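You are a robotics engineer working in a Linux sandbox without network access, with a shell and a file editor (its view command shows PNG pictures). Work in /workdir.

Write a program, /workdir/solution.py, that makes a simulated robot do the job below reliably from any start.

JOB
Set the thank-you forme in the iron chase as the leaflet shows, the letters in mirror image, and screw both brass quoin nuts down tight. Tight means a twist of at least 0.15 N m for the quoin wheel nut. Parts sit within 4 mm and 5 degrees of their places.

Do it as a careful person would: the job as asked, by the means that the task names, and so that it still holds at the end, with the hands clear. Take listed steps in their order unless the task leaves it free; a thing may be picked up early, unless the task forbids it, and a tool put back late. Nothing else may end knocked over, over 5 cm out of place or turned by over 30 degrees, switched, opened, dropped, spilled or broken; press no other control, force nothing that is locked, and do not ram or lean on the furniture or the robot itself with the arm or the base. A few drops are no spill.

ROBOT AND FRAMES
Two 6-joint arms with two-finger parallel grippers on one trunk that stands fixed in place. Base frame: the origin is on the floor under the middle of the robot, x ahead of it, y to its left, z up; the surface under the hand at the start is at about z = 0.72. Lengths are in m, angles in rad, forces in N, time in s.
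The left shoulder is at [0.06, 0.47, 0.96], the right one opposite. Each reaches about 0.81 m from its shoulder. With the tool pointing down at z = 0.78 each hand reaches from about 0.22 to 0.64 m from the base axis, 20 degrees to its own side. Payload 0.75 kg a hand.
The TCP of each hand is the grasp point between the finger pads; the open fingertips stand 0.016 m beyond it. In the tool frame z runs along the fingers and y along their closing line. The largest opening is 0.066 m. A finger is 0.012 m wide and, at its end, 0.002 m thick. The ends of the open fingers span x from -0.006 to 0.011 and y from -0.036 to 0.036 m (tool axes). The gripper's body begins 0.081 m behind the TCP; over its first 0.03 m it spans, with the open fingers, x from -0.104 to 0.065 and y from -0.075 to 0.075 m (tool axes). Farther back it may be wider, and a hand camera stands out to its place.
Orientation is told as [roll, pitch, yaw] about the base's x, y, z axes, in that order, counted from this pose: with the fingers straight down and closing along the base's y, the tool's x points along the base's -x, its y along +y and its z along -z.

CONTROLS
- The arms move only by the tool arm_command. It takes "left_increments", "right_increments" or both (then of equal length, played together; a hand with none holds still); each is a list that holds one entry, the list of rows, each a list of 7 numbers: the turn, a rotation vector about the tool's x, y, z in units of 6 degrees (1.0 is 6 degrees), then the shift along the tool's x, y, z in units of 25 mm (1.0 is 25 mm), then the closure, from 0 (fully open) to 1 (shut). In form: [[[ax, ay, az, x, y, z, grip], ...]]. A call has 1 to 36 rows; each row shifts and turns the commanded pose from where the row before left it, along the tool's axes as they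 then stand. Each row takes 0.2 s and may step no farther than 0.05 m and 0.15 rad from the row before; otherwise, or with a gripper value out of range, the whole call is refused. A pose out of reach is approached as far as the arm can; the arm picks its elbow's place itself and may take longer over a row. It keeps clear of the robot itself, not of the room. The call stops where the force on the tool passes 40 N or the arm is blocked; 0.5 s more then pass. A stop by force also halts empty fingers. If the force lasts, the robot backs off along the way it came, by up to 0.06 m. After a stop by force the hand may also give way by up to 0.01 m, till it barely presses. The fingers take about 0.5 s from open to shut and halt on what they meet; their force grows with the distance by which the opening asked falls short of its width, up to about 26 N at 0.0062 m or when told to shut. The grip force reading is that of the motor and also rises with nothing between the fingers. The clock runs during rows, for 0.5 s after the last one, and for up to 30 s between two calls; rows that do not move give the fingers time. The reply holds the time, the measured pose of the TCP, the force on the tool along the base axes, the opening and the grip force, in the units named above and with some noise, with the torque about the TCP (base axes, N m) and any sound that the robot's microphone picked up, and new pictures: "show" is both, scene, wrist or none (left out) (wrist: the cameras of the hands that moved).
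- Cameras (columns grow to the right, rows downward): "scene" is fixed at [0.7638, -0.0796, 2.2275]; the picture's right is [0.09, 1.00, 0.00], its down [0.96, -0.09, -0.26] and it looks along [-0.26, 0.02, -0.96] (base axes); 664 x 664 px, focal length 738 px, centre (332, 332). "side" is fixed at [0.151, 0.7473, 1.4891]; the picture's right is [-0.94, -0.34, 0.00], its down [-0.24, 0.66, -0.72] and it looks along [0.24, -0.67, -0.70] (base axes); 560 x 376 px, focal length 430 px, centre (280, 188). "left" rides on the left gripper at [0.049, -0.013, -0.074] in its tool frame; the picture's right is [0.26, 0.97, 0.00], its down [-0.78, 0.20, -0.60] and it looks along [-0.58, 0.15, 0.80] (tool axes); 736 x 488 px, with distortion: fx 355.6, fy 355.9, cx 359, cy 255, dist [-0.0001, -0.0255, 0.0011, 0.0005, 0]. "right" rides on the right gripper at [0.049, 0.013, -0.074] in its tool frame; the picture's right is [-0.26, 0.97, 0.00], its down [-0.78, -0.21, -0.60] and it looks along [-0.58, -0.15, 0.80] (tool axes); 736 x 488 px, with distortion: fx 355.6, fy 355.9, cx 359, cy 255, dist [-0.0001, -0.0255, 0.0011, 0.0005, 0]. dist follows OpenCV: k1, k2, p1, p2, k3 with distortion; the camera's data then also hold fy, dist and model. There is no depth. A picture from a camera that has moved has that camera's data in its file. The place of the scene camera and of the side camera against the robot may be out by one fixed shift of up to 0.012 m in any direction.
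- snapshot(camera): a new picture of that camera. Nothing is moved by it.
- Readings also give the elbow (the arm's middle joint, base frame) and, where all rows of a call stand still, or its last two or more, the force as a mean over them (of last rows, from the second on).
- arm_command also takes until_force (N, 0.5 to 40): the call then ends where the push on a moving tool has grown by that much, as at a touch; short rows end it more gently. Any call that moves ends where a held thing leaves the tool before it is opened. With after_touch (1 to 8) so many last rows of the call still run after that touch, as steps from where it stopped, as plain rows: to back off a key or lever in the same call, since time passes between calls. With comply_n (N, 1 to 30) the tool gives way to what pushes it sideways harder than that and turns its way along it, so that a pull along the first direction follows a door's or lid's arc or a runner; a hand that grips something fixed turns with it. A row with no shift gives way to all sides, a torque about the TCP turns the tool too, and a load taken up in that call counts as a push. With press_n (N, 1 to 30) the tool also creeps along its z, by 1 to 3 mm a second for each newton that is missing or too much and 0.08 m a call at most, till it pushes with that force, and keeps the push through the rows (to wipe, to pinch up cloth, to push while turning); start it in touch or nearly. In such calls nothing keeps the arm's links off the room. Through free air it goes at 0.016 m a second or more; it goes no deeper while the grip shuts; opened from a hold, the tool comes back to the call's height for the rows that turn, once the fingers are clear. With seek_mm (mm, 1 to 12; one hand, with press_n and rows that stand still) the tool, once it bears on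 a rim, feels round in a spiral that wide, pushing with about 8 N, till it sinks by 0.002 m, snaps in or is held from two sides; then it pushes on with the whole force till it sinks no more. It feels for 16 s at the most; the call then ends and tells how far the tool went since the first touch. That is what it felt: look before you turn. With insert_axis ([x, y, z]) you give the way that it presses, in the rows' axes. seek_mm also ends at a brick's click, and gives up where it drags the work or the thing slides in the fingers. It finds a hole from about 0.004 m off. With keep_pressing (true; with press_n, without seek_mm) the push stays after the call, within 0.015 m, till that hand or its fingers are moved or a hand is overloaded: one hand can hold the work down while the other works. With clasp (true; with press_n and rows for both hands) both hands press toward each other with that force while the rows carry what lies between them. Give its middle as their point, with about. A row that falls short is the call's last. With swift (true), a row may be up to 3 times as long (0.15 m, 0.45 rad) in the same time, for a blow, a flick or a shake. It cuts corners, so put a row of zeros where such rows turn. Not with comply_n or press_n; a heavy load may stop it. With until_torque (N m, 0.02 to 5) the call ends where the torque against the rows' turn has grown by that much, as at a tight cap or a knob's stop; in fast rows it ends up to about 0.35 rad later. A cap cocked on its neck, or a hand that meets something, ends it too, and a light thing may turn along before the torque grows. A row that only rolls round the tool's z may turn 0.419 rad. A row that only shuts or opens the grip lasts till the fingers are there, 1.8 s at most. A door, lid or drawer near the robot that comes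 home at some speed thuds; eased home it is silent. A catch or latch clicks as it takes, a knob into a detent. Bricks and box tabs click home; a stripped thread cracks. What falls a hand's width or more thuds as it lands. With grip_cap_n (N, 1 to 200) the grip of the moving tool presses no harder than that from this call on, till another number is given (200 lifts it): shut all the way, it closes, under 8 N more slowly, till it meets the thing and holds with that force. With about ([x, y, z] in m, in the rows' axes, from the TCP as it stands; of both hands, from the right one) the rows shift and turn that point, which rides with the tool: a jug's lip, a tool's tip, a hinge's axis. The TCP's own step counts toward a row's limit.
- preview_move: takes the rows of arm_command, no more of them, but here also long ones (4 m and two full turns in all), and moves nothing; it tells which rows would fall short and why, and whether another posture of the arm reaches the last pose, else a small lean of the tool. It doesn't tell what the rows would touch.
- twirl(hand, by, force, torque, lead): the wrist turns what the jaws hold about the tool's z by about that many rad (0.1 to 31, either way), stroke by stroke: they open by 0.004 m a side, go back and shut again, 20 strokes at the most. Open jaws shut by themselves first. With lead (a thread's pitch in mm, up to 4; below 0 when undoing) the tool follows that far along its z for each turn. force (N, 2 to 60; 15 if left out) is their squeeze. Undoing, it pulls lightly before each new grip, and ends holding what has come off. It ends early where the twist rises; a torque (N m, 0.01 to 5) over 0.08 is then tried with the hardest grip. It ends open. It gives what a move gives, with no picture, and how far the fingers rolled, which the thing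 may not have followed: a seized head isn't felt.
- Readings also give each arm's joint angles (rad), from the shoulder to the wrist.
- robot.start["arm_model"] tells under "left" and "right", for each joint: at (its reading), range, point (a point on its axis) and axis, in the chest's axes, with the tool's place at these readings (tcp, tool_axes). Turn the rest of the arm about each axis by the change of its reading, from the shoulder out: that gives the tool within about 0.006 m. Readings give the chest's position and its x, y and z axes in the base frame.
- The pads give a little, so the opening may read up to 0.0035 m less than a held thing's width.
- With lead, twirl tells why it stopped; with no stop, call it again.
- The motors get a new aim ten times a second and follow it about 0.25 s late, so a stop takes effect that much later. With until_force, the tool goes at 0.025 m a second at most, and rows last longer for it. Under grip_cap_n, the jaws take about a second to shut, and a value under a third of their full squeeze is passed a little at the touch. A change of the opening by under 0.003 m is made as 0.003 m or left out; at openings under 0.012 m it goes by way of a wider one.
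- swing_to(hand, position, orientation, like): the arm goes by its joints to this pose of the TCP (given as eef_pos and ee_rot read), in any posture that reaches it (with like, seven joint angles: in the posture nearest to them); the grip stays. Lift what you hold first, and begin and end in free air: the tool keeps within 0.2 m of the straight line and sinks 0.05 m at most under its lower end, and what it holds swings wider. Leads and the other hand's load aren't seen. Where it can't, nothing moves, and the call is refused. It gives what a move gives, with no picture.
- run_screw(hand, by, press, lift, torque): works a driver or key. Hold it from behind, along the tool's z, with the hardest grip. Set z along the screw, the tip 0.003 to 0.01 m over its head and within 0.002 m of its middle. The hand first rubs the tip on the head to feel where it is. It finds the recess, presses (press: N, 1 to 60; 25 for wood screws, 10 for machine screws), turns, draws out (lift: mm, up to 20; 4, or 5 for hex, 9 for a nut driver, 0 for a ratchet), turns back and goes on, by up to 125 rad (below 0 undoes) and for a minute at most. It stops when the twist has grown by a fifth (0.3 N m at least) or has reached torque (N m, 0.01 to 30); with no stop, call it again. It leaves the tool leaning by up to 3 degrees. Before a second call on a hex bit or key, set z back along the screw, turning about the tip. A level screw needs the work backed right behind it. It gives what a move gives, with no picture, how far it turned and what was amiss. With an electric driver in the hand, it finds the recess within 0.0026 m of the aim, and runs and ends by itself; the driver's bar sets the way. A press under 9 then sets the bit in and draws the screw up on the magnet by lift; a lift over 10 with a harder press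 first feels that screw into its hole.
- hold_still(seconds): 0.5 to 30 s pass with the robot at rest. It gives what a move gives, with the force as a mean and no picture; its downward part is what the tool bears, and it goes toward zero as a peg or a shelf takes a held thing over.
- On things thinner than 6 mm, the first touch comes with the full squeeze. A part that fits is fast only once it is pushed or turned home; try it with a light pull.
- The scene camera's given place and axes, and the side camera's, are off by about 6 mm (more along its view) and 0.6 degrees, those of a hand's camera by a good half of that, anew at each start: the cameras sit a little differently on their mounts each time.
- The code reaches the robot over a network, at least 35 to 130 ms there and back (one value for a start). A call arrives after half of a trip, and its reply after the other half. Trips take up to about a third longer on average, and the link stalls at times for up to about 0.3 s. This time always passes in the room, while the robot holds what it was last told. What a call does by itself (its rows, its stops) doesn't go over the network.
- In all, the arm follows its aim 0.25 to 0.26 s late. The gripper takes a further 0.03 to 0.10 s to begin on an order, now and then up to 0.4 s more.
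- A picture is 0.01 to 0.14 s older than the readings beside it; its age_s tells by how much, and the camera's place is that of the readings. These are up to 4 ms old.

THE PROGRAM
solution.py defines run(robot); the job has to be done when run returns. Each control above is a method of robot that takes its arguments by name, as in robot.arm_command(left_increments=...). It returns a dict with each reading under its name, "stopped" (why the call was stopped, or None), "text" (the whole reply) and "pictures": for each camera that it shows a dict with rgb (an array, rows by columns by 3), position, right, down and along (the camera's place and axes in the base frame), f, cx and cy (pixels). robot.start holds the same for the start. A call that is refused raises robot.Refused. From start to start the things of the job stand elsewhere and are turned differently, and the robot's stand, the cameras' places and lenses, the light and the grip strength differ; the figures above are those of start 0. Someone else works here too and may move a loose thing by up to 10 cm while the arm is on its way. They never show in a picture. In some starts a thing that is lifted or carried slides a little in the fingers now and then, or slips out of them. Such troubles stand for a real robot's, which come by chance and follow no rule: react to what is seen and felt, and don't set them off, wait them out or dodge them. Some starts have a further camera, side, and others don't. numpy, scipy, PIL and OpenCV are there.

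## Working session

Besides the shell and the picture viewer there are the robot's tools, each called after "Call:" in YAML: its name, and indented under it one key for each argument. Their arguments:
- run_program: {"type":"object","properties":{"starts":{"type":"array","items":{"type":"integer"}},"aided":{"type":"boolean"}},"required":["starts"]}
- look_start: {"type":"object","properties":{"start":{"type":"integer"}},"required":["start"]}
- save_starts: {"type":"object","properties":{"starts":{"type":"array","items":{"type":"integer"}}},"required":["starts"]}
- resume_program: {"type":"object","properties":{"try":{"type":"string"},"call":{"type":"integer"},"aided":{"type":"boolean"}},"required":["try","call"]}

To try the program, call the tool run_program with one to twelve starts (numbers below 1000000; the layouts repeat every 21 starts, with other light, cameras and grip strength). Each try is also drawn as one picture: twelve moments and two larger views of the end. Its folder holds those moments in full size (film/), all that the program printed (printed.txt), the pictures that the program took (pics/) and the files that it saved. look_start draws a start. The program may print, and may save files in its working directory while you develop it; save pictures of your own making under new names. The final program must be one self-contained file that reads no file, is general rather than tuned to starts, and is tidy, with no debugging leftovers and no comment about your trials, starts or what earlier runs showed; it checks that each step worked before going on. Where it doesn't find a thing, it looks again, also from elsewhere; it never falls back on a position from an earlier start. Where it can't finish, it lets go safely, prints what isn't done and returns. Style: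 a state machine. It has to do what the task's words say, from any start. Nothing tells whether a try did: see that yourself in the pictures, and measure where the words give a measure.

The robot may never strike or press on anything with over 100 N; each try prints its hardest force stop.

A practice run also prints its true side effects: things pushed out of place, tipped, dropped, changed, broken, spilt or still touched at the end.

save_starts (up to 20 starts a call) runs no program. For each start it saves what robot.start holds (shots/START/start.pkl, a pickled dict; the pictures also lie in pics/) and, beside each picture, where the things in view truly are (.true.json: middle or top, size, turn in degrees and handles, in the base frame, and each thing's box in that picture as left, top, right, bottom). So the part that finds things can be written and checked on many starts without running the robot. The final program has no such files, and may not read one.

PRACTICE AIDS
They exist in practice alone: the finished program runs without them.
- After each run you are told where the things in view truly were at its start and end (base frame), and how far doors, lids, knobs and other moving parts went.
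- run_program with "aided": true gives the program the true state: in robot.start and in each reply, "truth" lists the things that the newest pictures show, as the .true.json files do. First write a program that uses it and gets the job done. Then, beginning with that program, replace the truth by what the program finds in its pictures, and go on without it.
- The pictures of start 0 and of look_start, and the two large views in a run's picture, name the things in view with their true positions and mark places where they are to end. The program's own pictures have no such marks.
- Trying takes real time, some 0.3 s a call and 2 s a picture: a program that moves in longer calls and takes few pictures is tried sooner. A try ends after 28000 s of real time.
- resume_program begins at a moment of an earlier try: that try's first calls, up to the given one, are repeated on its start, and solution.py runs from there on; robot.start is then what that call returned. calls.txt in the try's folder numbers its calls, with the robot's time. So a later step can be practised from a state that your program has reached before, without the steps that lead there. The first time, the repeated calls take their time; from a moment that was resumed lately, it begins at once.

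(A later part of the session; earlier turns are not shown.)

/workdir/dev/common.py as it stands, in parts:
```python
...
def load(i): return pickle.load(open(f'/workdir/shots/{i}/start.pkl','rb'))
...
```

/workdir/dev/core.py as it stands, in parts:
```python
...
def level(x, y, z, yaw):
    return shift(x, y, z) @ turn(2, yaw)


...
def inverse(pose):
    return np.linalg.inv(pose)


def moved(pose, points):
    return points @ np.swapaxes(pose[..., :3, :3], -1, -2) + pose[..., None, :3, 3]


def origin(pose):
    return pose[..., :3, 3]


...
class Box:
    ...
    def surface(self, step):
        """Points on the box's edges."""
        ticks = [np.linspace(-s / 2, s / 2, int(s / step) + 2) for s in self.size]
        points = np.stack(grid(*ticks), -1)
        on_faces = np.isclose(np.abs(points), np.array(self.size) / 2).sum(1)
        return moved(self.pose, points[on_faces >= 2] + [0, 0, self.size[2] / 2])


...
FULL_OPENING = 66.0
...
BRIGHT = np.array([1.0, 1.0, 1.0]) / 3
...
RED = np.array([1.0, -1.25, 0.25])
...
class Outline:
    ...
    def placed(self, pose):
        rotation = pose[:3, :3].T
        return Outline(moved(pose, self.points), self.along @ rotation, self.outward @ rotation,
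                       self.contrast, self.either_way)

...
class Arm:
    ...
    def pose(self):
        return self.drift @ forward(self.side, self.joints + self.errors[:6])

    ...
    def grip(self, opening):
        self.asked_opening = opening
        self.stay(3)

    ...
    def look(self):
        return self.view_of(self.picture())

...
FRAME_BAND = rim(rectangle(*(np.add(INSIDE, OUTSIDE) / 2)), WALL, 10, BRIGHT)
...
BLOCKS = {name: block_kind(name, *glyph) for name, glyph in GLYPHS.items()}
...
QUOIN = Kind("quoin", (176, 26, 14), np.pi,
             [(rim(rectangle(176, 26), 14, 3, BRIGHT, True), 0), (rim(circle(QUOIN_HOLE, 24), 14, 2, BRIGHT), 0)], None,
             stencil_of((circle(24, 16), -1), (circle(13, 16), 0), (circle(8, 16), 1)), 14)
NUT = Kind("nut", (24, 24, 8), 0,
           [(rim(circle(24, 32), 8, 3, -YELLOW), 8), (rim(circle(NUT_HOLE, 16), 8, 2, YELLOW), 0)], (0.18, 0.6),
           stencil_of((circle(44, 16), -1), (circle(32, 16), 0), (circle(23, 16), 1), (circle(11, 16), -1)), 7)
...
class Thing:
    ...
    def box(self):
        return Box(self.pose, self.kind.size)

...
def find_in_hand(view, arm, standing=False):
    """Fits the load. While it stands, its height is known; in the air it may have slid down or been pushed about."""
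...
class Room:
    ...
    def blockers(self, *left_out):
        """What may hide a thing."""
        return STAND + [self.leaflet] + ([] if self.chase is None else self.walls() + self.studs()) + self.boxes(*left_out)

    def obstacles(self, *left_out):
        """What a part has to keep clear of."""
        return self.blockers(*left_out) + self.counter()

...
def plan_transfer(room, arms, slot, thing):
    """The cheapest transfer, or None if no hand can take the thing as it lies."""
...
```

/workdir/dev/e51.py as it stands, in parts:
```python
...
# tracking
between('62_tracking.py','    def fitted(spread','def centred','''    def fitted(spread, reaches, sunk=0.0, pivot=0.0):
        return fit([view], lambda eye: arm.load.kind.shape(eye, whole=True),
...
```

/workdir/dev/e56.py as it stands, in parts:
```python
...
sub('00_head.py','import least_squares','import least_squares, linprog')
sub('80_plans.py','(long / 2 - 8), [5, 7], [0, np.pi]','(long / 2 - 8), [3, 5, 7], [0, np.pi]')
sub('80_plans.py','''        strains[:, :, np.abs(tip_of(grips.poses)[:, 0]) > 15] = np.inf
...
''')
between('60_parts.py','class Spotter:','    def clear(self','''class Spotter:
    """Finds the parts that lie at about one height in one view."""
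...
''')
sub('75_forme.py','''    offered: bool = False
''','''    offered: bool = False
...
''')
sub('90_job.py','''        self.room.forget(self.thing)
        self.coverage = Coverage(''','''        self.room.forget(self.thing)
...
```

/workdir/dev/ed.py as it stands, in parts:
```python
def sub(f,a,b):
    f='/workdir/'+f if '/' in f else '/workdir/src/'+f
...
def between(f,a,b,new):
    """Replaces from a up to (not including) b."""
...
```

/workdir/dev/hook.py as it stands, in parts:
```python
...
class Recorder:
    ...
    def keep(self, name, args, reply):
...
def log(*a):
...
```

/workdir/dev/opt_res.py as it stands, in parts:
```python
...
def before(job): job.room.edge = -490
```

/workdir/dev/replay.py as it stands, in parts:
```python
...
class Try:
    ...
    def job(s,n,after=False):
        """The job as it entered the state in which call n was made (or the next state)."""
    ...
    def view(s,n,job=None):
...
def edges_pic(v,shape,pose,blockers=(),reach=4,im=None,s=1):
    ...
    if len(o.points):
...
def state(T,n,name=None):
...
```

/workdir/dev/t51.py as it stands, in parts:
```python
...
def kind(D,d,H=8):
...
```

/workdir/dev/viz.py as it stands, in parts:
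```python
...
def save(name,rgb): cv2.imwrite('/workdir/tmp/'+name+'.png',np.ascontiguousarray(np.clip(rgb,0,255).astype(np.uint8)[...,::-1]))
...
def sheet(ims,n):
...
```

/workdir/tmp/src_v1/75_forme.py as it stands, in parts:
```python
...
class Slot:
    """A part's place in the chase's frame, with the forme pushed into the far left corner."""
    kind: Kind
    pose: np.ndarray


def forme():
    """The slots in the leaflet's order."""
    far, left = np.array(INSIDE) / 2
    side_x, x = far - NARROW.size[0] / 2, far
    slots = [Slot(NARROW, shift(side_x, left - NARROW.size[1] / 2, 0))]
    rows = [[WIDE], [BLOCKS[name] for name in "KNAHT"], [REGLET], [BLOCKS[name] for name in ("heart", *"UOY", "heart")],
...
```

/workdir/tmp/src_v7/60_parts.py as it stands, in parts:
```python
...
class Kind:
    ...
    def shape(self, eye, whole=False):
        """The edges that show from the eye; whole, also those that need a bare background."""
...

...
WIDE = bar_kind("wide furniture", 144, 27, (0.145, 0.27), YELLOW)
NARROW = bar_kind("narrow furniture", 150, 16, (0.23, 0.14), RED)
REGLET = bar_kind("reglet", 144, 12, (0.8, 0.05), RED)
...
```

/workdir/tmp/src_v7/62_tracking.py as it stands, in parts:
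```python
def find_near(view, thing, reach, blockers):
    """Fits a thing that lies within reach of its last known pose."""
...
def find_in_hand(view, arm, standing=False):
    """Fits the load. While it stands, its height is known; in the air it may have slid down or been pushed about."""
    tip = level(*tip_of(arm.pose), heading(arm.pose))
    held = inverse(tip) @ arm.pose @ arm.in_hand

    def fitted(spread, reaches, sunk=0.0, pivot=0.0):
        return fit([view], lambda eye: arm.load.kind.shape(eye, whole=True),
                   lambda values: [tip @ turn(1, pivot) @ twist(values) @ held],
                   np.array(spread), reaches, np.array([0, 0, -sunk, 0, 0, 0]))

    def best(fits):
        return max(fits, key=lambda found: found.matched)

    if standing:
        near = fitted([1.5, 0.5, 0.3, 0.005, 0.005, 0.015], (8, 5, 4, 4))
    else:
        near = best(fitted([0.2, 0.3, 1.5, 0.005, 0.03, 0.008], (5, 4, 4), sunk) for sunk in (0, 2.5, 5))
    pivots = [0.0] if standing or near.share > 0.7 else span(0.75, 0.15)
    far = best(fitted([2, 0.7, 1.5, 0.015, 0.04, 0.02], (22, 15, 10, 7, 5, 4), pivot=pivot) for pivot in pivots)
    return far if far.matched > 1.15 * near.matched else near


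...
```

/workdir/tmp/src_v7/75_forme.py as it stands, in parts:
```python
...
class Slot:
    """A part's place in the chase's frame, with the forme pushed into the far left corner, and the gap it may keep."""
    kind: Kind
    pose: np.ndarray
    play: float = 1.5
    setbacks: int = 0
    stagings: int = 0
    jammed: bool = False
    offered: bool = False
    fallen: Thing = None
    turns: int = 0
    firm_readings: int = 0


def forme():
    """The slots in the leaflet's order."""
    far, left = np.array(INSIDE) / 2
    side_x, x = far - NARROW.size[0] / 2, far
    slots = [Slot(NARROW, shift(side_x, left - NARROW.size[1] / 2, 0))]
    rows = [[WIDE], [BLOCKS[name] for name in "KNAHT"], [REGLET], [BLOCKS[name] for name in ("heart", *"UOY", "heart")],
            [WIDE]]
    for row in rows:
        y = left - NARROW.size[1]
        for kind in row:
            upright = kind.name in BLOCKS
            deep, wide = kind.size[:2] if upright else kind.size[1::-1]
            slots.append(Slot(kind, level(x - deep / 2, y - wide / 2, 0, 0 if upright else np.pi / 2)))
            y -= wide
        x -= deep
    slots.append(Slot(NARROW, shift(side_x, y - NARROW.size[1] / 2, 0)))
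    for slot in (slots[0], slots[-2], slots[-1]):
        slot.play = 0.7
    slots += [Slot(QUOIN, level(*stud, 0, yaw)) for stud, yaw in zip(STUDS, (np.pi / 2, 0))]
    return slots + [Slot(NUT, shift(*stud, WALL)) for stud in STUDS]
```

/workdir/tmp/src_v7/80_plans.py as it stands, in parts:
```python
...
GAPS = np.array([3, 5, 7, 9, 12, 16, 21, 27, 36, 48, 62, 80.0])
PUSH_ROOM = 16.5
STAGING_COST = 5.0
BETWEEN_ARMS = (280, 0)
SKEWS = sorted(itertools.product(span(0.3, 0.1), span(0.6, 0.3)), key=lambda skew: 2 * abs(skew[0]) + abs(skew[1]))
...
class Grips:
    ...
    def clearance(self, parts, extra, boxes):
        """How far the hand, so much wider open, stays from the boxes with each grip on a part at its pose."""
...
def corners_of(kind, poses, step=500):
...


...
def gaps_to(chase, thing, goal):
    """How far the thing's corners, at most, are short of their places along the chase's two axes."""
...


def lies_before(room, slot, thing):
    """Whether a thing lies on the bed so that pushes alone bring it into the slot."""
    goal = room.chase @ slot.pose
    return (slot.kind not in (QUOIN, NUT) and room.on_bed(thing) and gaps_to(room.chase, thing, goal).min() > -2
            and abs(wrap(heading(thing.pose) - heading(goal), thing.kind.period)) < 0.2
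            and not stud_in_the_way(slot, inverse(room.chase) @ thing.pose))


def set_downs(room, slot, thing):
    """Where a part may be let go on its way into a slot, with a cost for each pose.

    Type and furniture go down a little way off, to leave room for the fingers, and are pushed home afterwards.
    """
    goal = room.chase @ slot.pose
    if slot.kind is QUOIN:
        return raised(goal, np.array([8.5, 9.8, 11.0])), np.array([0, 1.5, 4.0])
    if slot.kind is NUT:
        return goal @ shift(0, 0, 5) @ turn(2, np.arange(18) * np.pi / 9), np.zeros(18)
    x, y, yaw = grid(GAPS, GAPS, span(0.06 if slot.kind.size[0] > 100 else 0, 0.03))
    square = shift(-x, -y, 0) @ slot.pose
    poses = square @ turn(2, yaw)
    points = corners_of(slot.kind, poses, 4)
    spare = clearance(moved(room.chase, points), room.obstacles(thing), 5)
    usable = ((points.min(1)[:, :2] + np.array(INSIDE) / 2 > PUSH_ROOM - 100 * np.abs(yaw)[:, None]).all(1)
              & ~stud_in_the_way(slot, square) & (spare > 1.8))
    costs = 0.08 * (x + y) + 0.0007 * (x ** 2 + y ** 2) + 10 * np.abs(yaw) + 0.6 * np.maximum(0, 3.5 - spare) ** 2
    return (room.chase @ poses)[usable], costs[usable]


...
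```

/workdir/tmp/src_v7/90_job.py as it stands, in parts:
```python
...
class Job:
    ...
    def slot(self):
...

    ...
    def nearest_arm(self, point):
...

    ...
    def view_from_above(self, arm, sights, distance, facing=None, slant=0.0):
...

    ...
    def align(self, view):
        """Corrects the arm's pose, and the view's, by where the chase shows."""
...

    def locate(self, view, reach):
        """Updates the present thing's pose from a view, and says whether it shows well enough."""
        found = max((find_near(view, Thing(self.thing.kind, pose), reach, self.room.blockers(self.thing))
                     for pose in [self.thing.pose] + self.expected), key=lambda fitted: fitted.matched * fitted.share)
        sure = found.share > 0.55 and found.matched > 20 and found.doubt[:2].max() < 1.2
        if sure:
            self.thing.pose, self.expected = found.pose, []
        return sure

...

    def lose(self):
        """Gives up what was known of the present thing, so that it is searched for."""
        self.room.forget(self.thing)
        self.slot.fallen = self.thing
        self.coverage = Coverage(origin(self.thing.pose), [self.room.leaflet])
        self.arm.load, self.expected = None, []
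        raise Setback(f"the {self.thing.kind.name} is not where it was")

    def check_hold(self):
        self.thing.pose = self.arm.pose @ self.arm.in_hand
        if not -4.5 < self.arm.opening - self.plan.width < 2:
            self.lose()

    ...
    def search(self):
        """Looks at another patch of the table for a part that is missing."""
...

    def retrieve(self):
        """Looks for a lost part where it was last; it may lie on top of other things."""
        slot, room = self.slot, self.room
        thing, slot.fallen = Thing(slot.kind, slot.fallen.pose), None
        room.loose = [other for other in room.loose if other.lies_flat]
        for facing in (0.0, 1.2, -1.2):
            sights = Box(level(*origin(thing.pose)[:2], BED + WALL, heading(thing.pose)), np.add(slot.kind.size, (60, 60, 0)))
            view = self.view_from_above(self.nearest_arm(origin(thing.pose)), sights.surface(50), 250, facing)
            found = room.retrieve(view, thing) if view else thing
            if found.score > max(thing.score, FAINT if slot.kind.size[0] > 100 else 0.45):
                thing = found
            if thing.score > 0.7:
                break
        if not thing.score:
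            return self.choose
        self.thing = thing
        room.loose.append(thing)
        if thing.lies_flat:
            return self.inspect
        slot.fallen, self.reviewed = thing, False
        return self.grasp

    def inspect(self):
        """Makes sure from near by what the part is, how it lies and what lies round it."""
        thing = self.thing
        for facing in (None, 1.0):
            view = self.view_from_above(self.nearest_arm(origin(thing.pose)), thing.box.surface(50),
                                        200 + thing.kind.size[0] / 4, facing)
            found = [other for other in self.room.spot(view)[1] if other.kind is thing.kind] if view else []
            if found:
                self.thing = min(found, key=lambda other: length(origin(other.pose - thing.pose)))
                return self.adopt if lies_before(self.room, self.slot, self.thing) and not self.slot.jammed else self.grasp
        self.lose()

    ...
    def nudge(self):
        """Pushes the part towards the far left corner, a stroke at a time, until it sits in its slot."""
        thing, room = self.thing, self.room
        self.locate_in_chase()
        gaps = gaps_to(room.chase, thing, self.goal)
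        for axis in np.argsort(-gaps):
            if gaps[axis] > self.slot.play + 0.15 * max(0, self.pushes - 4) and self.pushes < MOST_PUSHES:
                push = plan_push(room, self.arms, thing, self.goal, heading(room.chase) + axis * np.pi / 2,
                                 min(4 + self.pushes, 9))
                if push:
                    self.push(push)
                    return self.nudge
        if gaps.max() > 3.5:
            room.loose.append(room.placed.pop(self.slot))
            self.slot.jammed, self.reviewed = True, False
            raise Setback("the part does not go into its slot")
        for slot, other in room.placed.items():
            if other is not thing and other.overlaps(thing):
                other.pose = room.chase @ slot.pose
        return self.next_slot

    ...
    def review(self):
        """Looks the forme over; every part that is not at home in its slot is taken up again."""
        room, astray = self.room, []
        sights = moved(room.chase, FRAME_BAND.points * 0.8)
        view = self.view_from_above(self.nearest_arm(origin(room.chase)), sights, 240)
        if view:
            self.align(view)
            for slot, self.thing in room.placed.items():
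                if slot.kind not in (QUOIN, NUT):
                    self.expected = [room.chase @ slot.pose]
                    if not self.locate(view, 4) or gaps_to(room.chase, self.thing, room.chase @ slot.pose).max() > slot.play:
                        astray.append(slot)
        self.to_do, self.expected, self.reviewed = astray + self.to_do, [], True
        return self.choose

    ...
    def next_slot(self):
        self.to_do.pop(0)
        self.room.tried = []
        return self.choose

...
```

```bash
cd /workdir/dev; export OMP_NUM_THREADS=1 OPENBLAS_NUM_THREADS=1; python - <<'E'
from ed import *
sub('60_parts.py','(0.23, 0.14), RED)','(0.23, 0.14), RED - 0.15 * BRIGHT)')
E
python build.py; cat > t90.py <<'E'
"""t90.py RUN:CALL...: the in-hand fit on the picture of that call, from the pose known before."""
from replay import *
from core import *
ims=[]
for a in sys.argv[1:]:
    run,n=a.split(':'); T=Try(run); n=int(n); j=T.job(n)
    if not j.arm.load:
        j2=T.job(n,True); j.arm=[x for x in j.arms if x.side==j2.arm.side][0]; j.arm.load=j2.thing; j.arm.in_hand=inverse(j2.plan.grip)
    j,v=T.view(n,j); arm=j.arm; f=find_in_hand(v,arm); sh=lambda eye:arm.load.kind.shape(eye,whole=True)
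    print(a,'share %.2f n %d'%(f.share,f.matched),f.values*[1,1,1,57,57,57])
    ims+=[edges_pic(v,sh,arm.pose@arm.in_hand)[:330,100:640],edges_pic(v,sh,f.pose)[:330,100:640]]
viz.save('a',viz.sheet(ims,2))
E
python t90.py 025_start103:185 025_start100:137 025_start101:969
```

```text
025_start103:185 share 0.92 n 61 [15.7  5.4 -1.  -0.4 -1.3 -2.8]
025_start100:137 share 0.62 n 42 [ 0.1  0.5 -1.8  0.5 -6.4  3.5]
025_start101:969 share 0.94 n 101 [ 1.3  0.3 -2.6  0.7  4.6 -1.7]
```

View /workdir/tmp/a.png

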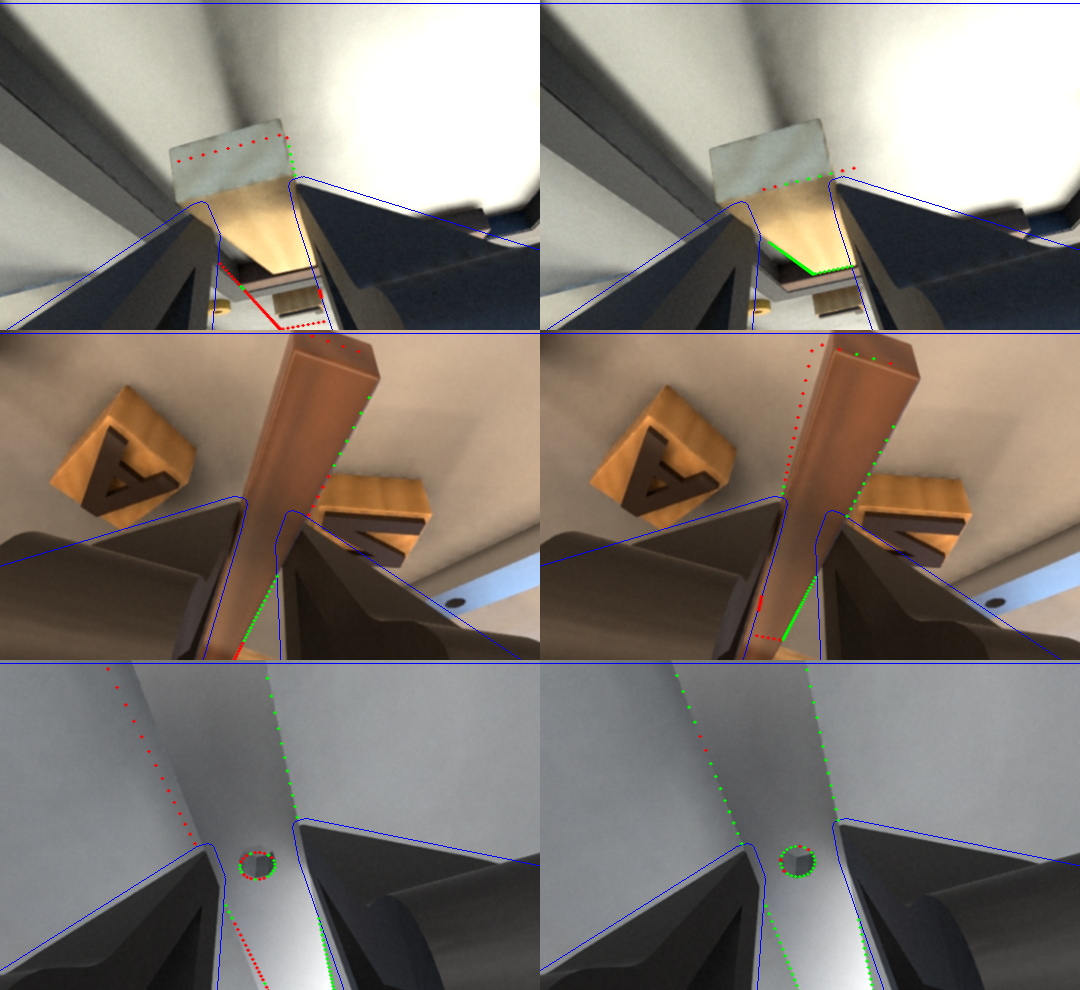

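```bash
cd /workdir/dev; cat > t91.py <<'E'
import re,glob,os,numpy as np,collections
np.set_printoptions(precision=1,suppress=True,linewidth=200)
big=[];down=collections.defaultdict(list);neg=[];after=collections.defaultdict(list)
for d in sorted(glob.glob('/workdir/runs/02[35]_*')):
    r=os.path.basename(d).replace('_start',':'); cur=None; last=None
    for l in open(d+'/log.txt'):
        m=re.match(r'#(\d+) t\d+ cpu\d+ (\w+) (\w*)',l)
        if m:
            if cur and cur[1]=='set_down' and last is not None: down['block' if cur[2] not in('wide','narrow','reglet') else cur[2]].append((last,r,cur[0]))
            cur=m.groups(); last=None; continue
        m=re.search(r'#(\d+) in hand sh ([\d.]+) n (\d+) \[(.*?)\]',l)
        if m:
            v=np.array(m.group(4).split(),float)
            if max(abs(v[3:]))>3 or abs(v[0])>4 or abs(v[1])>2: big.append('%s#%s %s sh%s %s'%(r,m.group(1),cur[2][:3],m.group(2),re.sub(r'\s+',' ',str(v))))
        m=re.search(r'contact miss \[(.*?)\]',l)
        if m: last=float(m.group(1).split()[2])
        m=re.search(r'push dir \S+ gaps \[(.*?)\]',l)
        if m and cur[1]=='nudge':
            g=np.array(m.group(1).split(),float)
            if g.min()<-1.5: neg.append('%s#%s %s %s'%(r,cur[0],cur[2][:3],g.min()))
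print('; '.join(big)); print()
for k,v in down.items(): z=np.array([x[0] for x in v]); print(k,len(z),np.percentile(z,[5,50,90,97]),[x for x in v if x[0]>3])
print('; '.join(neg))
E
python t91.py
```

```text
023:11#895 nut sh0.56 [ 7. 0. -0.4 0.1 11.9 -0. ]; 023:13#757 nar sh1.00 [ 2. -0.9 -4.7 -2.1 -3.7 0.6]; 023:13#803 nar sh1.00 [ 1.8 -0.9 -5.1 -2.3 -3.9 1.3]; 023:17#825 quo sh0.59 [-0. -1.2 7.3 -0.6 1.3 -8.5]; 023:17#827 quo sh0.80 [ 2.9 0.9 -4. 0.5 -0.7 6.3]; 023:18#377 H sh0.67 [ 0. -0. -3.6 0. -3.2 -0.2]; 023:18#786 nar sh0.95 [ 2.4 -1.2 -4.9 -2.2 -4.3 1.4]; 023:19#836 nar sh0.95 [ 2.9 -0.3 -4. -1.5 -7. -0.5]; 023:2#118 nar sh0.94 [ 0.1 -0.4 -1.4 -0.3 -4.5 0.3]; 023:2#164 wid sh1.00 [-0.1 -0.2 -0.4 0. 3.8 0.2]; 023:2#799 nar sh1.00 [ 0.1 -0.1 0.2 -0.1 -3.9 -0.3]; 023:2#908 quo sh0.81 [-1.9 1.1 15.5 -1.7 8.9 -0.1]; 023:35#770 nar sh0.97 [ 1.6 -0.4 -1.8 -0.8 -3.8 0.6]; 023:35#856 quo sh0.93 [ 5.5 -0.1 0.4 0.2 -0. -0.2]; 025:100#137 nar sh0.60 [ 0. 0.5 -1.4 0.2 -6.3 4. ]; 025:100#143 nar sh0.98 [ 2.8 0.1 0.3 -0.1 6.4 -3.5]; 025:100#281 K sh0.32 [ 11.1 1.7 -7.5 -1.3 -10.2 1.6]; 025:100#385 K sh0.33 [11. 1.6 -7.6 -1.5 -9.6 1.6]; 025:100#387 K sh0.53 [-8.9 -0.5 3.9 -5.1 -8.2 1.1]; 025:101#967 quo sh0.95 [ 1.9 -0.3 -1. -0.9 0.1 -8.4]; 025:101#969 quo sh0.94 [ 0.3 0.1 -0.9 2.1 29.8 6.4]; 025:103#185 wid sh0.92 [15.7 5.4 -1. -0.4 -1.3 -2.8]; 025:103#201 wid sh0.86 [-0. 0. -2.1 0. 3.8 -0.1]; 025:103#433 H sh0.61 [ 0. 0. -0. -0. 8.4 0.1]; 025:103#912 quo sh0.97 [-0.6 0.1 0.5 0.2 -3.3 -0.1]; 025:104#200 wid sh0.58 [ 1.8 -0.4 -0.5 -0.4 -17.5 -0.9]; 025:104#280 K sh0.50 [ 5.6 0.6 -3. -5.3 -3.3 4.8]; 025:104#282 K sh0.49 [ -3.9 -0.1 0.1 -2.5 -13.7 -1.7]; 025:104#286 K sh0.45 [ 1.4 0.3 -4.4 -1.8 9.7 -0.1]; 025:104#1023 quo sh0.91 [ 5.3 -0.2 1. -0.1 -0.5 -0.1]; 025:104#1055 quo sh0.83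 [-0.3 0. 1. -0.1 4.2 0.3]; 025:106#428 T sh0.65 [-0.2 0.1 1.4 0. -6.3 0.2]

narrow 48 [-0.9  0.8  1.6  3. ] [(3.7, '025:102', '116'), (4.4, '025:111', '851')]
wide 49 [-0.6 -0.1  1.6  1.9] [(10.0, '025:103', '189')]
block 245 [-0.5  0.5  1.6  2.6] [(3.6, '023:18', '501'), (3.3, '023:9', '414'), (5.7, '025:100', '546'), (3.4, '025:104', '693'), (3.6, '025:106', '427')]
reglet 24 [-0.5  0.6  2.9  4.1] [(3.7, '025:103', '519'), (4.9, '025:106', '466'), (3.4, '025:111', '501')]
023:16#186 wid -4.0; 023:16#822 nar -10.8; 023:17#770 nar -11.3; 023:18#805 nar -10.6; 023:19#848 nar -10.8; 023:6#840 nar -10.7; 023:9#849 nar -11.0; 025:100#195 wid -3.7; 025:100#1058 nar -2.8; 025:102#797 nar -8.8; 025:103#850 nar -11.2; 025:104#959 nar -10.7; 025:105#778 nar -11.1; 025:106#480 reg -4.7; 025:106#488 reg -16.0; 025:106#496 reg -17.6; 025:106#506 reg -19.0; 025:106#514 reg -23.1; 025:106#522 reg -24.9; 025:106#533 reg -30.8; 025:106#541 reg -35.4; 025:106#549 reg -40.5; 025:106#801 hea -4.5; 025:106#881 nar -10.5; 025:107#822 nar -8.5; 025:109#817 nar -8.8; 025:110#791 nar -9.9
```

```bash
cd /workdir/runs; for d in 025_start* 024_start0 023_start2; do echo "$d $(stat -c %y $d/film.png | cut -c12-16) $(stat -c %y $d/log.txt | cut -c12-16) $(tail -40 $d/log.txt | grep -o 'cpu[0-9]*' | tail -1)"; done | tr '\n' ';'; stat -c %y ../solution.py; df -h /workdir | tail -1
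```

```text
025_start100 00:00 04:52 cpu301;025_start101 00:00 04:43 cpu301;025_start102 00:00 04:37 cpu225;025_start103 00:00 04:43 cpu265;025_start104 00:00 04:50 cpu281;025_start105 00:00 04:33 cpu222;025_start106 00:00 04:37 cpu257;025_start107 00:00 04:36 cpu231;025_start108 00:00 04:42 cpu264;025_start109 00:00 04:42 cpu256;025_start110 00:00 04:19 cpu288;025_start111 00:00 04:48 cpu250;024_start0 00:00 02:43 cpu703;023_start2 00:00 23:33 cpu207;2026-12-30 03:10:15.300087943 +0000
/dev/vda        252G   19G   63G  24% /
```

```bash
cd /workdir/dev; export OMP_NUM_THREADS=1 OPENBLAS_NUM_THREADS=1; python - <<'E'
from ed import *
sub('62_tracking.py','return far if far.matched > 1.15 * near.matched else near','return far if far.matched > 1.15 * near.matched and far.share > 0.7 else near')
sub('80_plans.py','''    points = corners_of(slot.kind, poses, 4)
    spare = clearance(moved(room.chase, points), room.obstacles(thing), 5)
''','''    points = corners_of(slot.kind, poses, 4)
    ends = corners_of(slot.kind, poses @ np.diag([1.035, 1, 1, 1]), 4)
    spare, end_spare = (clearance(moved(room.chase, outline), room.obstacles(thing), 5) for outline in (points, ends))
''')
sub('80_plans.py','0.6 * np.maximum(0, 3.5 - spare) ** 2\n    return (room.chase','0.3 * (5 - end_spare) ** 2\n    return (room.chase')
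sub('80_plans.py','''    Type and furniture go down a little way off, to leave room for the fingers, and are pushed home afterwards.
''','''    Type and furniture go down a little way off, to leave room for the fingers, and are pushed home afterwards.
    The ends of a bar are the least sure, so they get more room.
''')
sub('80_plans.py','gaps_to(room.chase, thing, goal).min() > -2\n','gaps_to(room.chase, thing, goal).min() > -OVERSHOOT\n')
sub('80_plans.py','PUSH_ROOM = 16.5\n','PUSH_ROOM = 16.5\nOVERSHOOT = 2.5\n')
sub('75_forme.py','''    """A part's place in the chase's frame, with the forme pushed into the far left corner, and the gap it may keep."""
    kind: Kind
    pose: np.ndarray
    play: float = 1.5
''','''    """A part's place in the chase's frame, with the forme pushed into the far left corner, and the gap it may keep.

    A block that is followed in its row may keep a wide gap to its left for the time being: the next one closes it.
    """
    kind: Kind
    pose: np.ndarray
    followed: bool = False
    play: float = 1.5
''')
sub('75_forme.py','''        for kind in row:
''','''        for place, kind in enumerate(row, 1):
''')
sub('75_forme.py','0 if upright else np.pi / 2)))','0 if upright else np.pi / 2), place < len(row)))')
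between('90_job.py','    def locate(self, view, reach):','    def lose(self):','''    def view_of_forme(self, arm, facing=None):
        return self.view_from_above(arm, moved(self.room.chase, FRAME_BAND.points * 0.8), 240, facing)

    def locate(self, view, goal, reach):
        """Updates the present thing's pose from a view, and says whether it shows well enough.

        A part that shows beyond its goal is either mistaken or lies on top of its neighbours.
        """
        thing = self.thing
        fits = [find_near(view, Thing(thing.kind, pose), reach, self.room.blockers(thing))
                for pose in [thing.pose] + self.expected]
        found = max(fits, key=lambda fitted: fitted.matched * fitted.share)
        sure = (found.share > 0.55 and found.matched > 20 and found.doubt[:2].max() < 1.2
                and gaps_to(self.room.chase, Thing(thing.kind, found.pose), goal).min() > -OVERSHOOT)
        if sure:
            thing.pose, self.expected = found.pose, []
        return sure

    def views_in_chase(self):
        """One view of the present thing after another, beginning where the hand is."""
        arm, aside = self.arm, 0.4 * (self.slot.setbacks % 3)
        arm.grip(FULL_OPENING)
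        yield arm.look()
        for facing in (0.0, 1.2, -1.2):
            yield self.view_from_above(arm, self.thing.box.surface(50), 200, facing - aside)
            yield self.view_of_forme(arm, facing + aside)

    def locate_in_chase(self):
        for view in filter(None, self.views_in_chase()):
            self.align(view)
            if self.locate(view, self.goal, 12):
                return
        self.lose()

''')
sub('90_job.py','''        if thing.lies_flat:
            return self.inspect
''','''        if thing.lies_flat:
            return self.adopt if self.may_stay() else self.inspect
''')
sub('90_job.py','return self.adopt if lies_before(self.room, self.slot, self.thing) and not self.slot.jammed else self.grasp','return self.adopt if self.may_stay() else self.grasp')
sub('90_job.py','''    def check_hold(self):''','''    def may_stay(self):
        return lies_before(self.room, self.slot, self.thing) and not self.slot.jammed

    def check_hold(self):''')
sub('90_job.py','        if gaps.max() > 3.5:\n','        if (gaps > (3.5, 15 if self.slot.followed else 3.5)).any():\n')
sub('90_job.py','''        sights = moved(room.chase, FRAME_BAND.points * 0.8)
        view = self.view_from_above(self.nearest_arm(origin(room.chase)), sights, 240)
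''','''        view = self.view_of_forme(self.nearest_arm(origin(room.chase)))
''')
sub('90_job.py','''                    self.expected = [room.chase @ slot.pose]
                    if not self.locate(view, 4) or gaps_to(room.chase, self.thing, room.chase @ slot.pose).max() > slot.play:
''','''                    goal = room.chase @ slot.pose
                    self.expected = [goal]
                    if not self.locate(view, goal, 4) or gaps_to(room.chase, self.thing, goal).max() > slot.play:
''')
E
python build.py; cat > t92.py <<'E'
"""Replays the first look of every nudge / check_quoin state with the present code."""
from replay import *
from core import *
import collections
st=collections.Counter(); odd=[]
for d in sys.argv[1:]:
    T=Try(d)
    for (n0,name,_),(n1,nxt,_) in zip(T.states,T.states[1:]):
        if name not in('nudge','check_quoin'): continue
        pics=[n for n in range(n0+1,n1+1) if isinstance(T.cs[n][2],dict) and T.cs[n][2].get('pictures')]
        if not pics: continue
        j=T.job(pics[0])
        if j.slot.kind.name in BLOCKS and name=='nudge' and n0%4: continue
        j,v=T.view(pics[0],j); j.align(v); t=j.thing
        fits=[find_near(v,Thing(t.kind,p),12,j.room.blockers(t)) for p in [t.pose]+j.expected]; f=max(fits,key=lambda f:f.matched*f.share)
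        sure=f.share>.55 and f.matched>20 and f.doubt[:2].max()<1.2; g=gaps_to(j.room.chase,Thing(t.kind,f.pose),j.goal)
        k='block' if t.kind.name in BLOCKS else t.kind.name[:3]; st[k,'unsure' if not sure else 'over' if g.min()<=-2.5 else 'ok']+=1
        if sure and g.min()<-1.8: odd.append('%s#%d %s %s'%(d[-3:],pics[0],t.kind.name[:3],g))
print(sorted(st.items())); print('; '.join(odd))
E
A=$(cd ../runs; ls -d 023_*); B=$(cd ../runs; ls -d 025_*); time (timeout 570 python t92.py $A &  timeout 570 python t92.py $B; wait)
```

```text
[(('block', 'ok'), 69), (('nar', 'ok'), 66), (('nar', 'unsure'), 12), (('quo', 'ok'), 23), (('reg', 'ok'), 35), (('reg', 'unsure'), 4), (('wid', 'ok'), 68), (('wid', 'over'), 6), (('wid', 'unsure'), 1)]
t11#246 wid [-0.1 -4.8]; t13#202 wid [-0.4 -3.5]; t16#188 wid [ 2.7 -4. ]; t16#196 wid [-2.3 -0.6]; t19#226 wid [-0.1 -4.1]; rt6#203 wid [-0.1 -4.4]; rt9#205 wid [-0.1 -4.8]
[(('block', 'ok'), 97), (('nar', 'ok'), 67), (('nar', 'over'), 1), (('nar', 'unsure'), 13), (('quo', 'ok'), 22), (('reg', 'ok'), 30), (('reg', 'over'), 10), (('reg', 'unsure'), 6), (('wid', 'ok'), 71), (('wid', 'over'), 6), (('wid', 'unsure'), 1)]
100#197 wid [39.4 -3.6]; 100#1012 wid [-0.5 -3.7]; 103#259 wid [-0.1 -4.4]; 103#822 wid [-10.6  -0.2]; 104#961 nar [  4.3 -10.7]; 106#482 reg [ 1.5 -4.7]; 106#490 reg [  2.1 -16. ]; 106#498 reg [  2.1 -17.6]; 106#508 reg [  2.3 -19. ]; 106#516 reg [  2.3 -23.1]; 106#524 reg [  2.4 -24.9]; 106#535 reg [  3.  -30.8]; 106#543 reg [  2.9 -35.4]; 106#551 reg [  3.1 -40.5]; 106#559 reg [  3.2 -48.8]; 110#236 wid [-0.3 -4.1]; 111#836 wid [-9.9  0. ]
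real	1m47.968s
user	3m19.421s
sys	0m9.065s
```

```bash
cd /workdir/dev; export OMP_NUM_THREADS=1 OPENBLAS_NUM_THREADS=1; cat > t93.py <<'E'
"""Replays every review with the present code."""
from replay import *
from core import *
out=[]
for d in sys.argv[1:]:
    T=Try(d)
    for (n0,name,_),(n1,nxt,_) in zip(T.states,T.states[1:]):
        pics=[n for n in range(n0+1,n1+1) if isinstance(T.cs[n][2],dict) and T.cs[n][2].get('pictures')]
        if name=='nudge': pics=pics[1:]
        elif name!='review': continue
        for n in pics:
            j=T.job(n); j,v=T.view(n,j); j.align(v); s=[]
            for slot,t in j.room.placed.items():
                if slot.kind in(QUOIN,NUT) or name=='nudge' and t is not j.thing: continue
                goal=j.room.chase@slot.pose
                fits=[find_near(v,Thing(t.kind,p),4 if name=='review' else 12,j.room.blockers(t)) for p in [t.pose,goal]]; f=max(fits,key=lambda f:f.matched*f.share)
                sure=f.share>.55 and f.matched>20 and f.doubt[:2].max()<1.2; g=gaps_to(j.room.chase,Thing(t.kind,f.pose),goal)
                if not sure or g.min()<-1.8 or name=='review' and g.max()>slot.play: s.append('%s%s%s'%(t.kind.name[:3],'' if sure else '?%.2f/%d'%(f.share,f.matched),str(g).replace('  ',' ')))
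            if s: out.append('%s#%d%s %s'%(d[-3:],n,name[0],' '.join(s)))
print('; '.join(out))
E
A=$(cd ../runs; ls -d 023_*); B=$(cd ../runs; ls -d 025_* | grep -v 110); time (timeout 570 python t93.py $A &  timeout 570 python t93.py $B; wait); python t93.py 025_start110 | cut -c1-700
```

```text
100#314r wid?0.48/43[-0.6 0.2]; 100#369r wid?0.54/43[0. 0.1]; 100#997r nar?1.00/3[0.6 2.5] wid?1.00/33[-0.4 -0.3] reg[ 1.5 -0.4]; 100#1074r wid[ 2.5 -0.4]; 103#208r nar[0.1 2. ]; 104#973r nar[ 1.1 -0.4]; 106#894r reg?0.64/14[ 6.5 -2.5] hea[-5.3 -0.1]; 106#899n reg[ -0.3 -46.7]; 108#856r nar[1.1 0. ]
t11#209n wid?0.01/1[12.3 14.5]; t11#212n wid?0.05/3[ 0.2 -7.2]; t11#216n wid?0.00/0[7.1 5.9]; t13#782n nar?0.32/19[-0. -0.3]; t13#785n nar?0.32/19[-0.3 0.2]; t13#840r reg[ 2.9 -0.3]; t17#783r reg[ 3. -0.2]; rt2#826r nar?1.00/4[ 0.3 -1.3] reg[ 2.1 -0.3] nar?0.46/27[-0.5 -0.2]; t25#854r nar?0.75/3[ 0.8 -1.3]; t35#793r reg[ 2.9 -0.3] nar[ 2.8 -0.5]; t35#808n nar?0.53/32[-0.4 -0.3]; rt9#324n A?0.47/36[56.2 12.9]; rt9#327n A?0.32/24[53.4 12.8]; rt9#331n A?0.36/27[68.2 7.4]
110#819n nar?0.47/28[-0.4 -0.4]; 110#822n nar?0.33/20[-0.2 0. ]; 110#825n nar?0.37/22[-0.3 0.1]
real	0m24.034s
user	0m40.487s
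sys	0m3.195s
```

```bash
cd /workdir/dev; export OMP_NUM_THREADS=1 OPENBLAS_NUM_THREADS=1; python - <<'E'
from ed import *
between('75_forme.py','''    """A part's place in the chase's frame''','    setbacks: int','''    """A part's place in the chase's frame, with the forme pushed into the far left corner.

    A part is pushed while a gap is wider than the play. It is taken out again if the gaps stay wider than the leeway,
    which is generous wherever the next part of the row will close them.
    """
    kind: Kind
    pose: np.ndarray
    leeway: tuple = (3.5, 3.5)
    play: float = 1.5
''')
sub('75_forme.py','''            slots.append(Slot(kind, level(x - deep / 2, y - wide / 2, 0, 0 if upright else np.pi / 2), place < len(row)))
''','''            slots.append(Slot(kind, level(x - deep / 2, y - wide / 2, 0, 0 if upright else np.pi / 2),
                              (3.5, 15 if place < len(row) else 3.5)))
''')
sub('90_job.py','(gaps > (3.5, 15 if self.slot.followed else 3.5)).any()','(gaps > self.slot.leeway).any()')
sub('90_job.py','''        self.to_do.pop(0)
''','''        """Goes on. A part that has once been at home is not taken out for a small gap: its neighbours will close it."""
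        slot = self.to_do.pop(0)
        slot.leeway = np.maximum(slot.leeway, 7)
''')
sub('90_job.py','sure = (found.share > 0.55 and found.matched > 20 and found.doubt[:2].max() < 1.2\n','sure = (found.share > max(0.55 - 0.1 * self.slot.setbacks, 0.35) and found.matched > 20 and found.doubt[:2].max() < 1.2\n')
E
python build.py hook.py opt_full.py; cat > t94.py <<'E'
"""Plans of recorded grasp states with the present code."""
from replay import *
from core import *
for d in sys.argv[1:]:
    T=Try(d); out=[]
    for n,name,_ in T.states:
        if name!='grasp': continue
        j=state(T,n,'grasp')
        if j.slot.kind in(QUOIN,NUT): continue
        p=plan_transfer(j.room,j.arms,j.slot,j.thing)
        out.append(j.slot.kind.name[:3]+(':none' if p is None else ':st' if p.staged else ':%.0f,%.0f'%tuple(origin(j.goal-p.target)[:2])))
    print(d,' '.join(out))
E
(timeout 500 python t94.py 025_start106 025_start110 & timeout 500 python t94.py 025_start111 025_start108; wait); for s in 106 110 111 108; do grep -o "plan awk.*" ../runs/025_start$s/log.txt | sed 's/.*staged.*/st/; s/.*gap \[ *\([-0-9]*\)[.0-9]* *\([-0-9]*\).*/\1,\2/' | tr '\n' ' '; echo; done
```

```text
025_start106 nar:7,12 wid:12,7 K:7,12 K:7,12 N:12,5 A:st A:9,5 H:st H:9,5 T:12,5 reg:16,7 hea:12,5 U:12,5 O:12,5 Y:st Y:5,5 hea:st hea:3,5 wid:7,7 nar:7,7
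025_start110 nar:st nar:7,12 wid:st wid:12,9 K:9,5 N:9,5 A:5,16 H:12,5 T:27,7 reg:16,7 hea:9,5 U:9,5 O:9,5 Y:9,5 hea:9,5 hea:16,12 wid:5,21 nar:7,7 nar:none
025_start111 nar:st nar:12,27 wid:27,9 K:12,9 N:36,5 A:st A:12,21 H:st H:7,16 T:st T:5,16 reg:16,7 hea:9,5 U:st U:9,5 O:9,5 Y:st Y:5,16 hea:st hea:12,9 wid:5,21 nar:7,5
025_start108 nar:st nar:7,12 wid:st wid:12,7 K:9,5 N:9,5 A:9,7 A:9,7 H:9,5 T:12,5 reg:st reg:16,9 hea:9,5 U:12,5 O:9,5 Y:9,5 hea:9,5 wid:5,21 nar:st nar:7,7
5,12 12,2 5,12 5,12 12,2 st 9,4 st 9,4 12,4 16,2 12,2 12,2 12,2 st 3,3 st 3,3 7,2 5,7 0,0 0,0 st 0,0 st 0,0 
st 3,12 st 48,2 9,3 9,3 3,16 12,5 27,6 16,3 3,9 9,5 9,5 9,5 9,5 16,12 5,21 5,7 
st 12,27 21,4 12,9 36,2 st 12,21 st 3,16 st 3,16 16,2 9,3 st 9,3 9,5 st 3,16 st 12,9 5,21 7,3 0,0 0,0 0,0 st 0,0 
st 3,12 st 12,3 9,5 9,5 9,5 9,5 9,5 12,5 st 16,5 3,9 12,5 9,5 2,16 9,5 4,21 st 5,7 st st st 0,0 st 0,0 st 0,0 0,0 
```

```bash
cd /workdir; ls; ls runs | tail -5; cp -r src tmp/src_v8 2>/dev/null; wc -l src/*.py solution.py; tail -30 solution.py
```

```text
dev
pics
runs
shots
solution.py
src
start0
tmp
025_start107
025_start108
025_start109
025_start110
025_start111
    15 src/00_head.py
   102 src/10_geometry.py
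    76 src/20_kinematics.py
   221 src/30_sight.py
   269 src/40_arm.py
   118 src/50_chase.py
   251 src/60_parts.py
    46 src/62_tracking.py
    26 src/65_leaflet.py
   181 src/70_room.py
    43 src/75_forme.py
   328 src/80_plans.py
    47 src/85_survey.py
   594 src/90_job.py
  2479 solution.py
  4796 total
            except Exception: log('!! CRASH', traceback.format_exc()); raise
        watched.__name__ = state.__name__
        return step(watched)
    job.step = logged


def run(robot):
    global LOG
    LOG = open('log.txt', 'w'); robot = Recorder(robot); G = globals(); real = print
    G['print'] = lambda *a, **k: (real(*a, **k), k or real('!! #%d' % robot.n, *a, file=LOG, flush=True))
    if 'RESUME' in G:
        job, first = thaw(base64.b64decode(RESUME[1]), robot)[0], RESUME[0]
        if 'before' in G: before(job)
    else:
        job, first = Job(robot), 'prepare'
        if 'choose_slots' in G: job.to_do = choose_slots(job)
    instrument(job)
    try:
        state = getattr(job, first)
        while state and robot.n < G.get('MOST_CALLS', 2600): state = job.step(state)
        if not state: job.finish()
        print('to do', len(job.to_do))
        pickle.dump((robot.n, 'end', freeze(job)), open('states.pkl', 'ab'))
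        if 'after' in G: after(job)
    except Exception:
        traceback.print_exc(); log(traceback.format_exc())


MOST_SETBACKS = 8
MOST_CALLS = 2100
```

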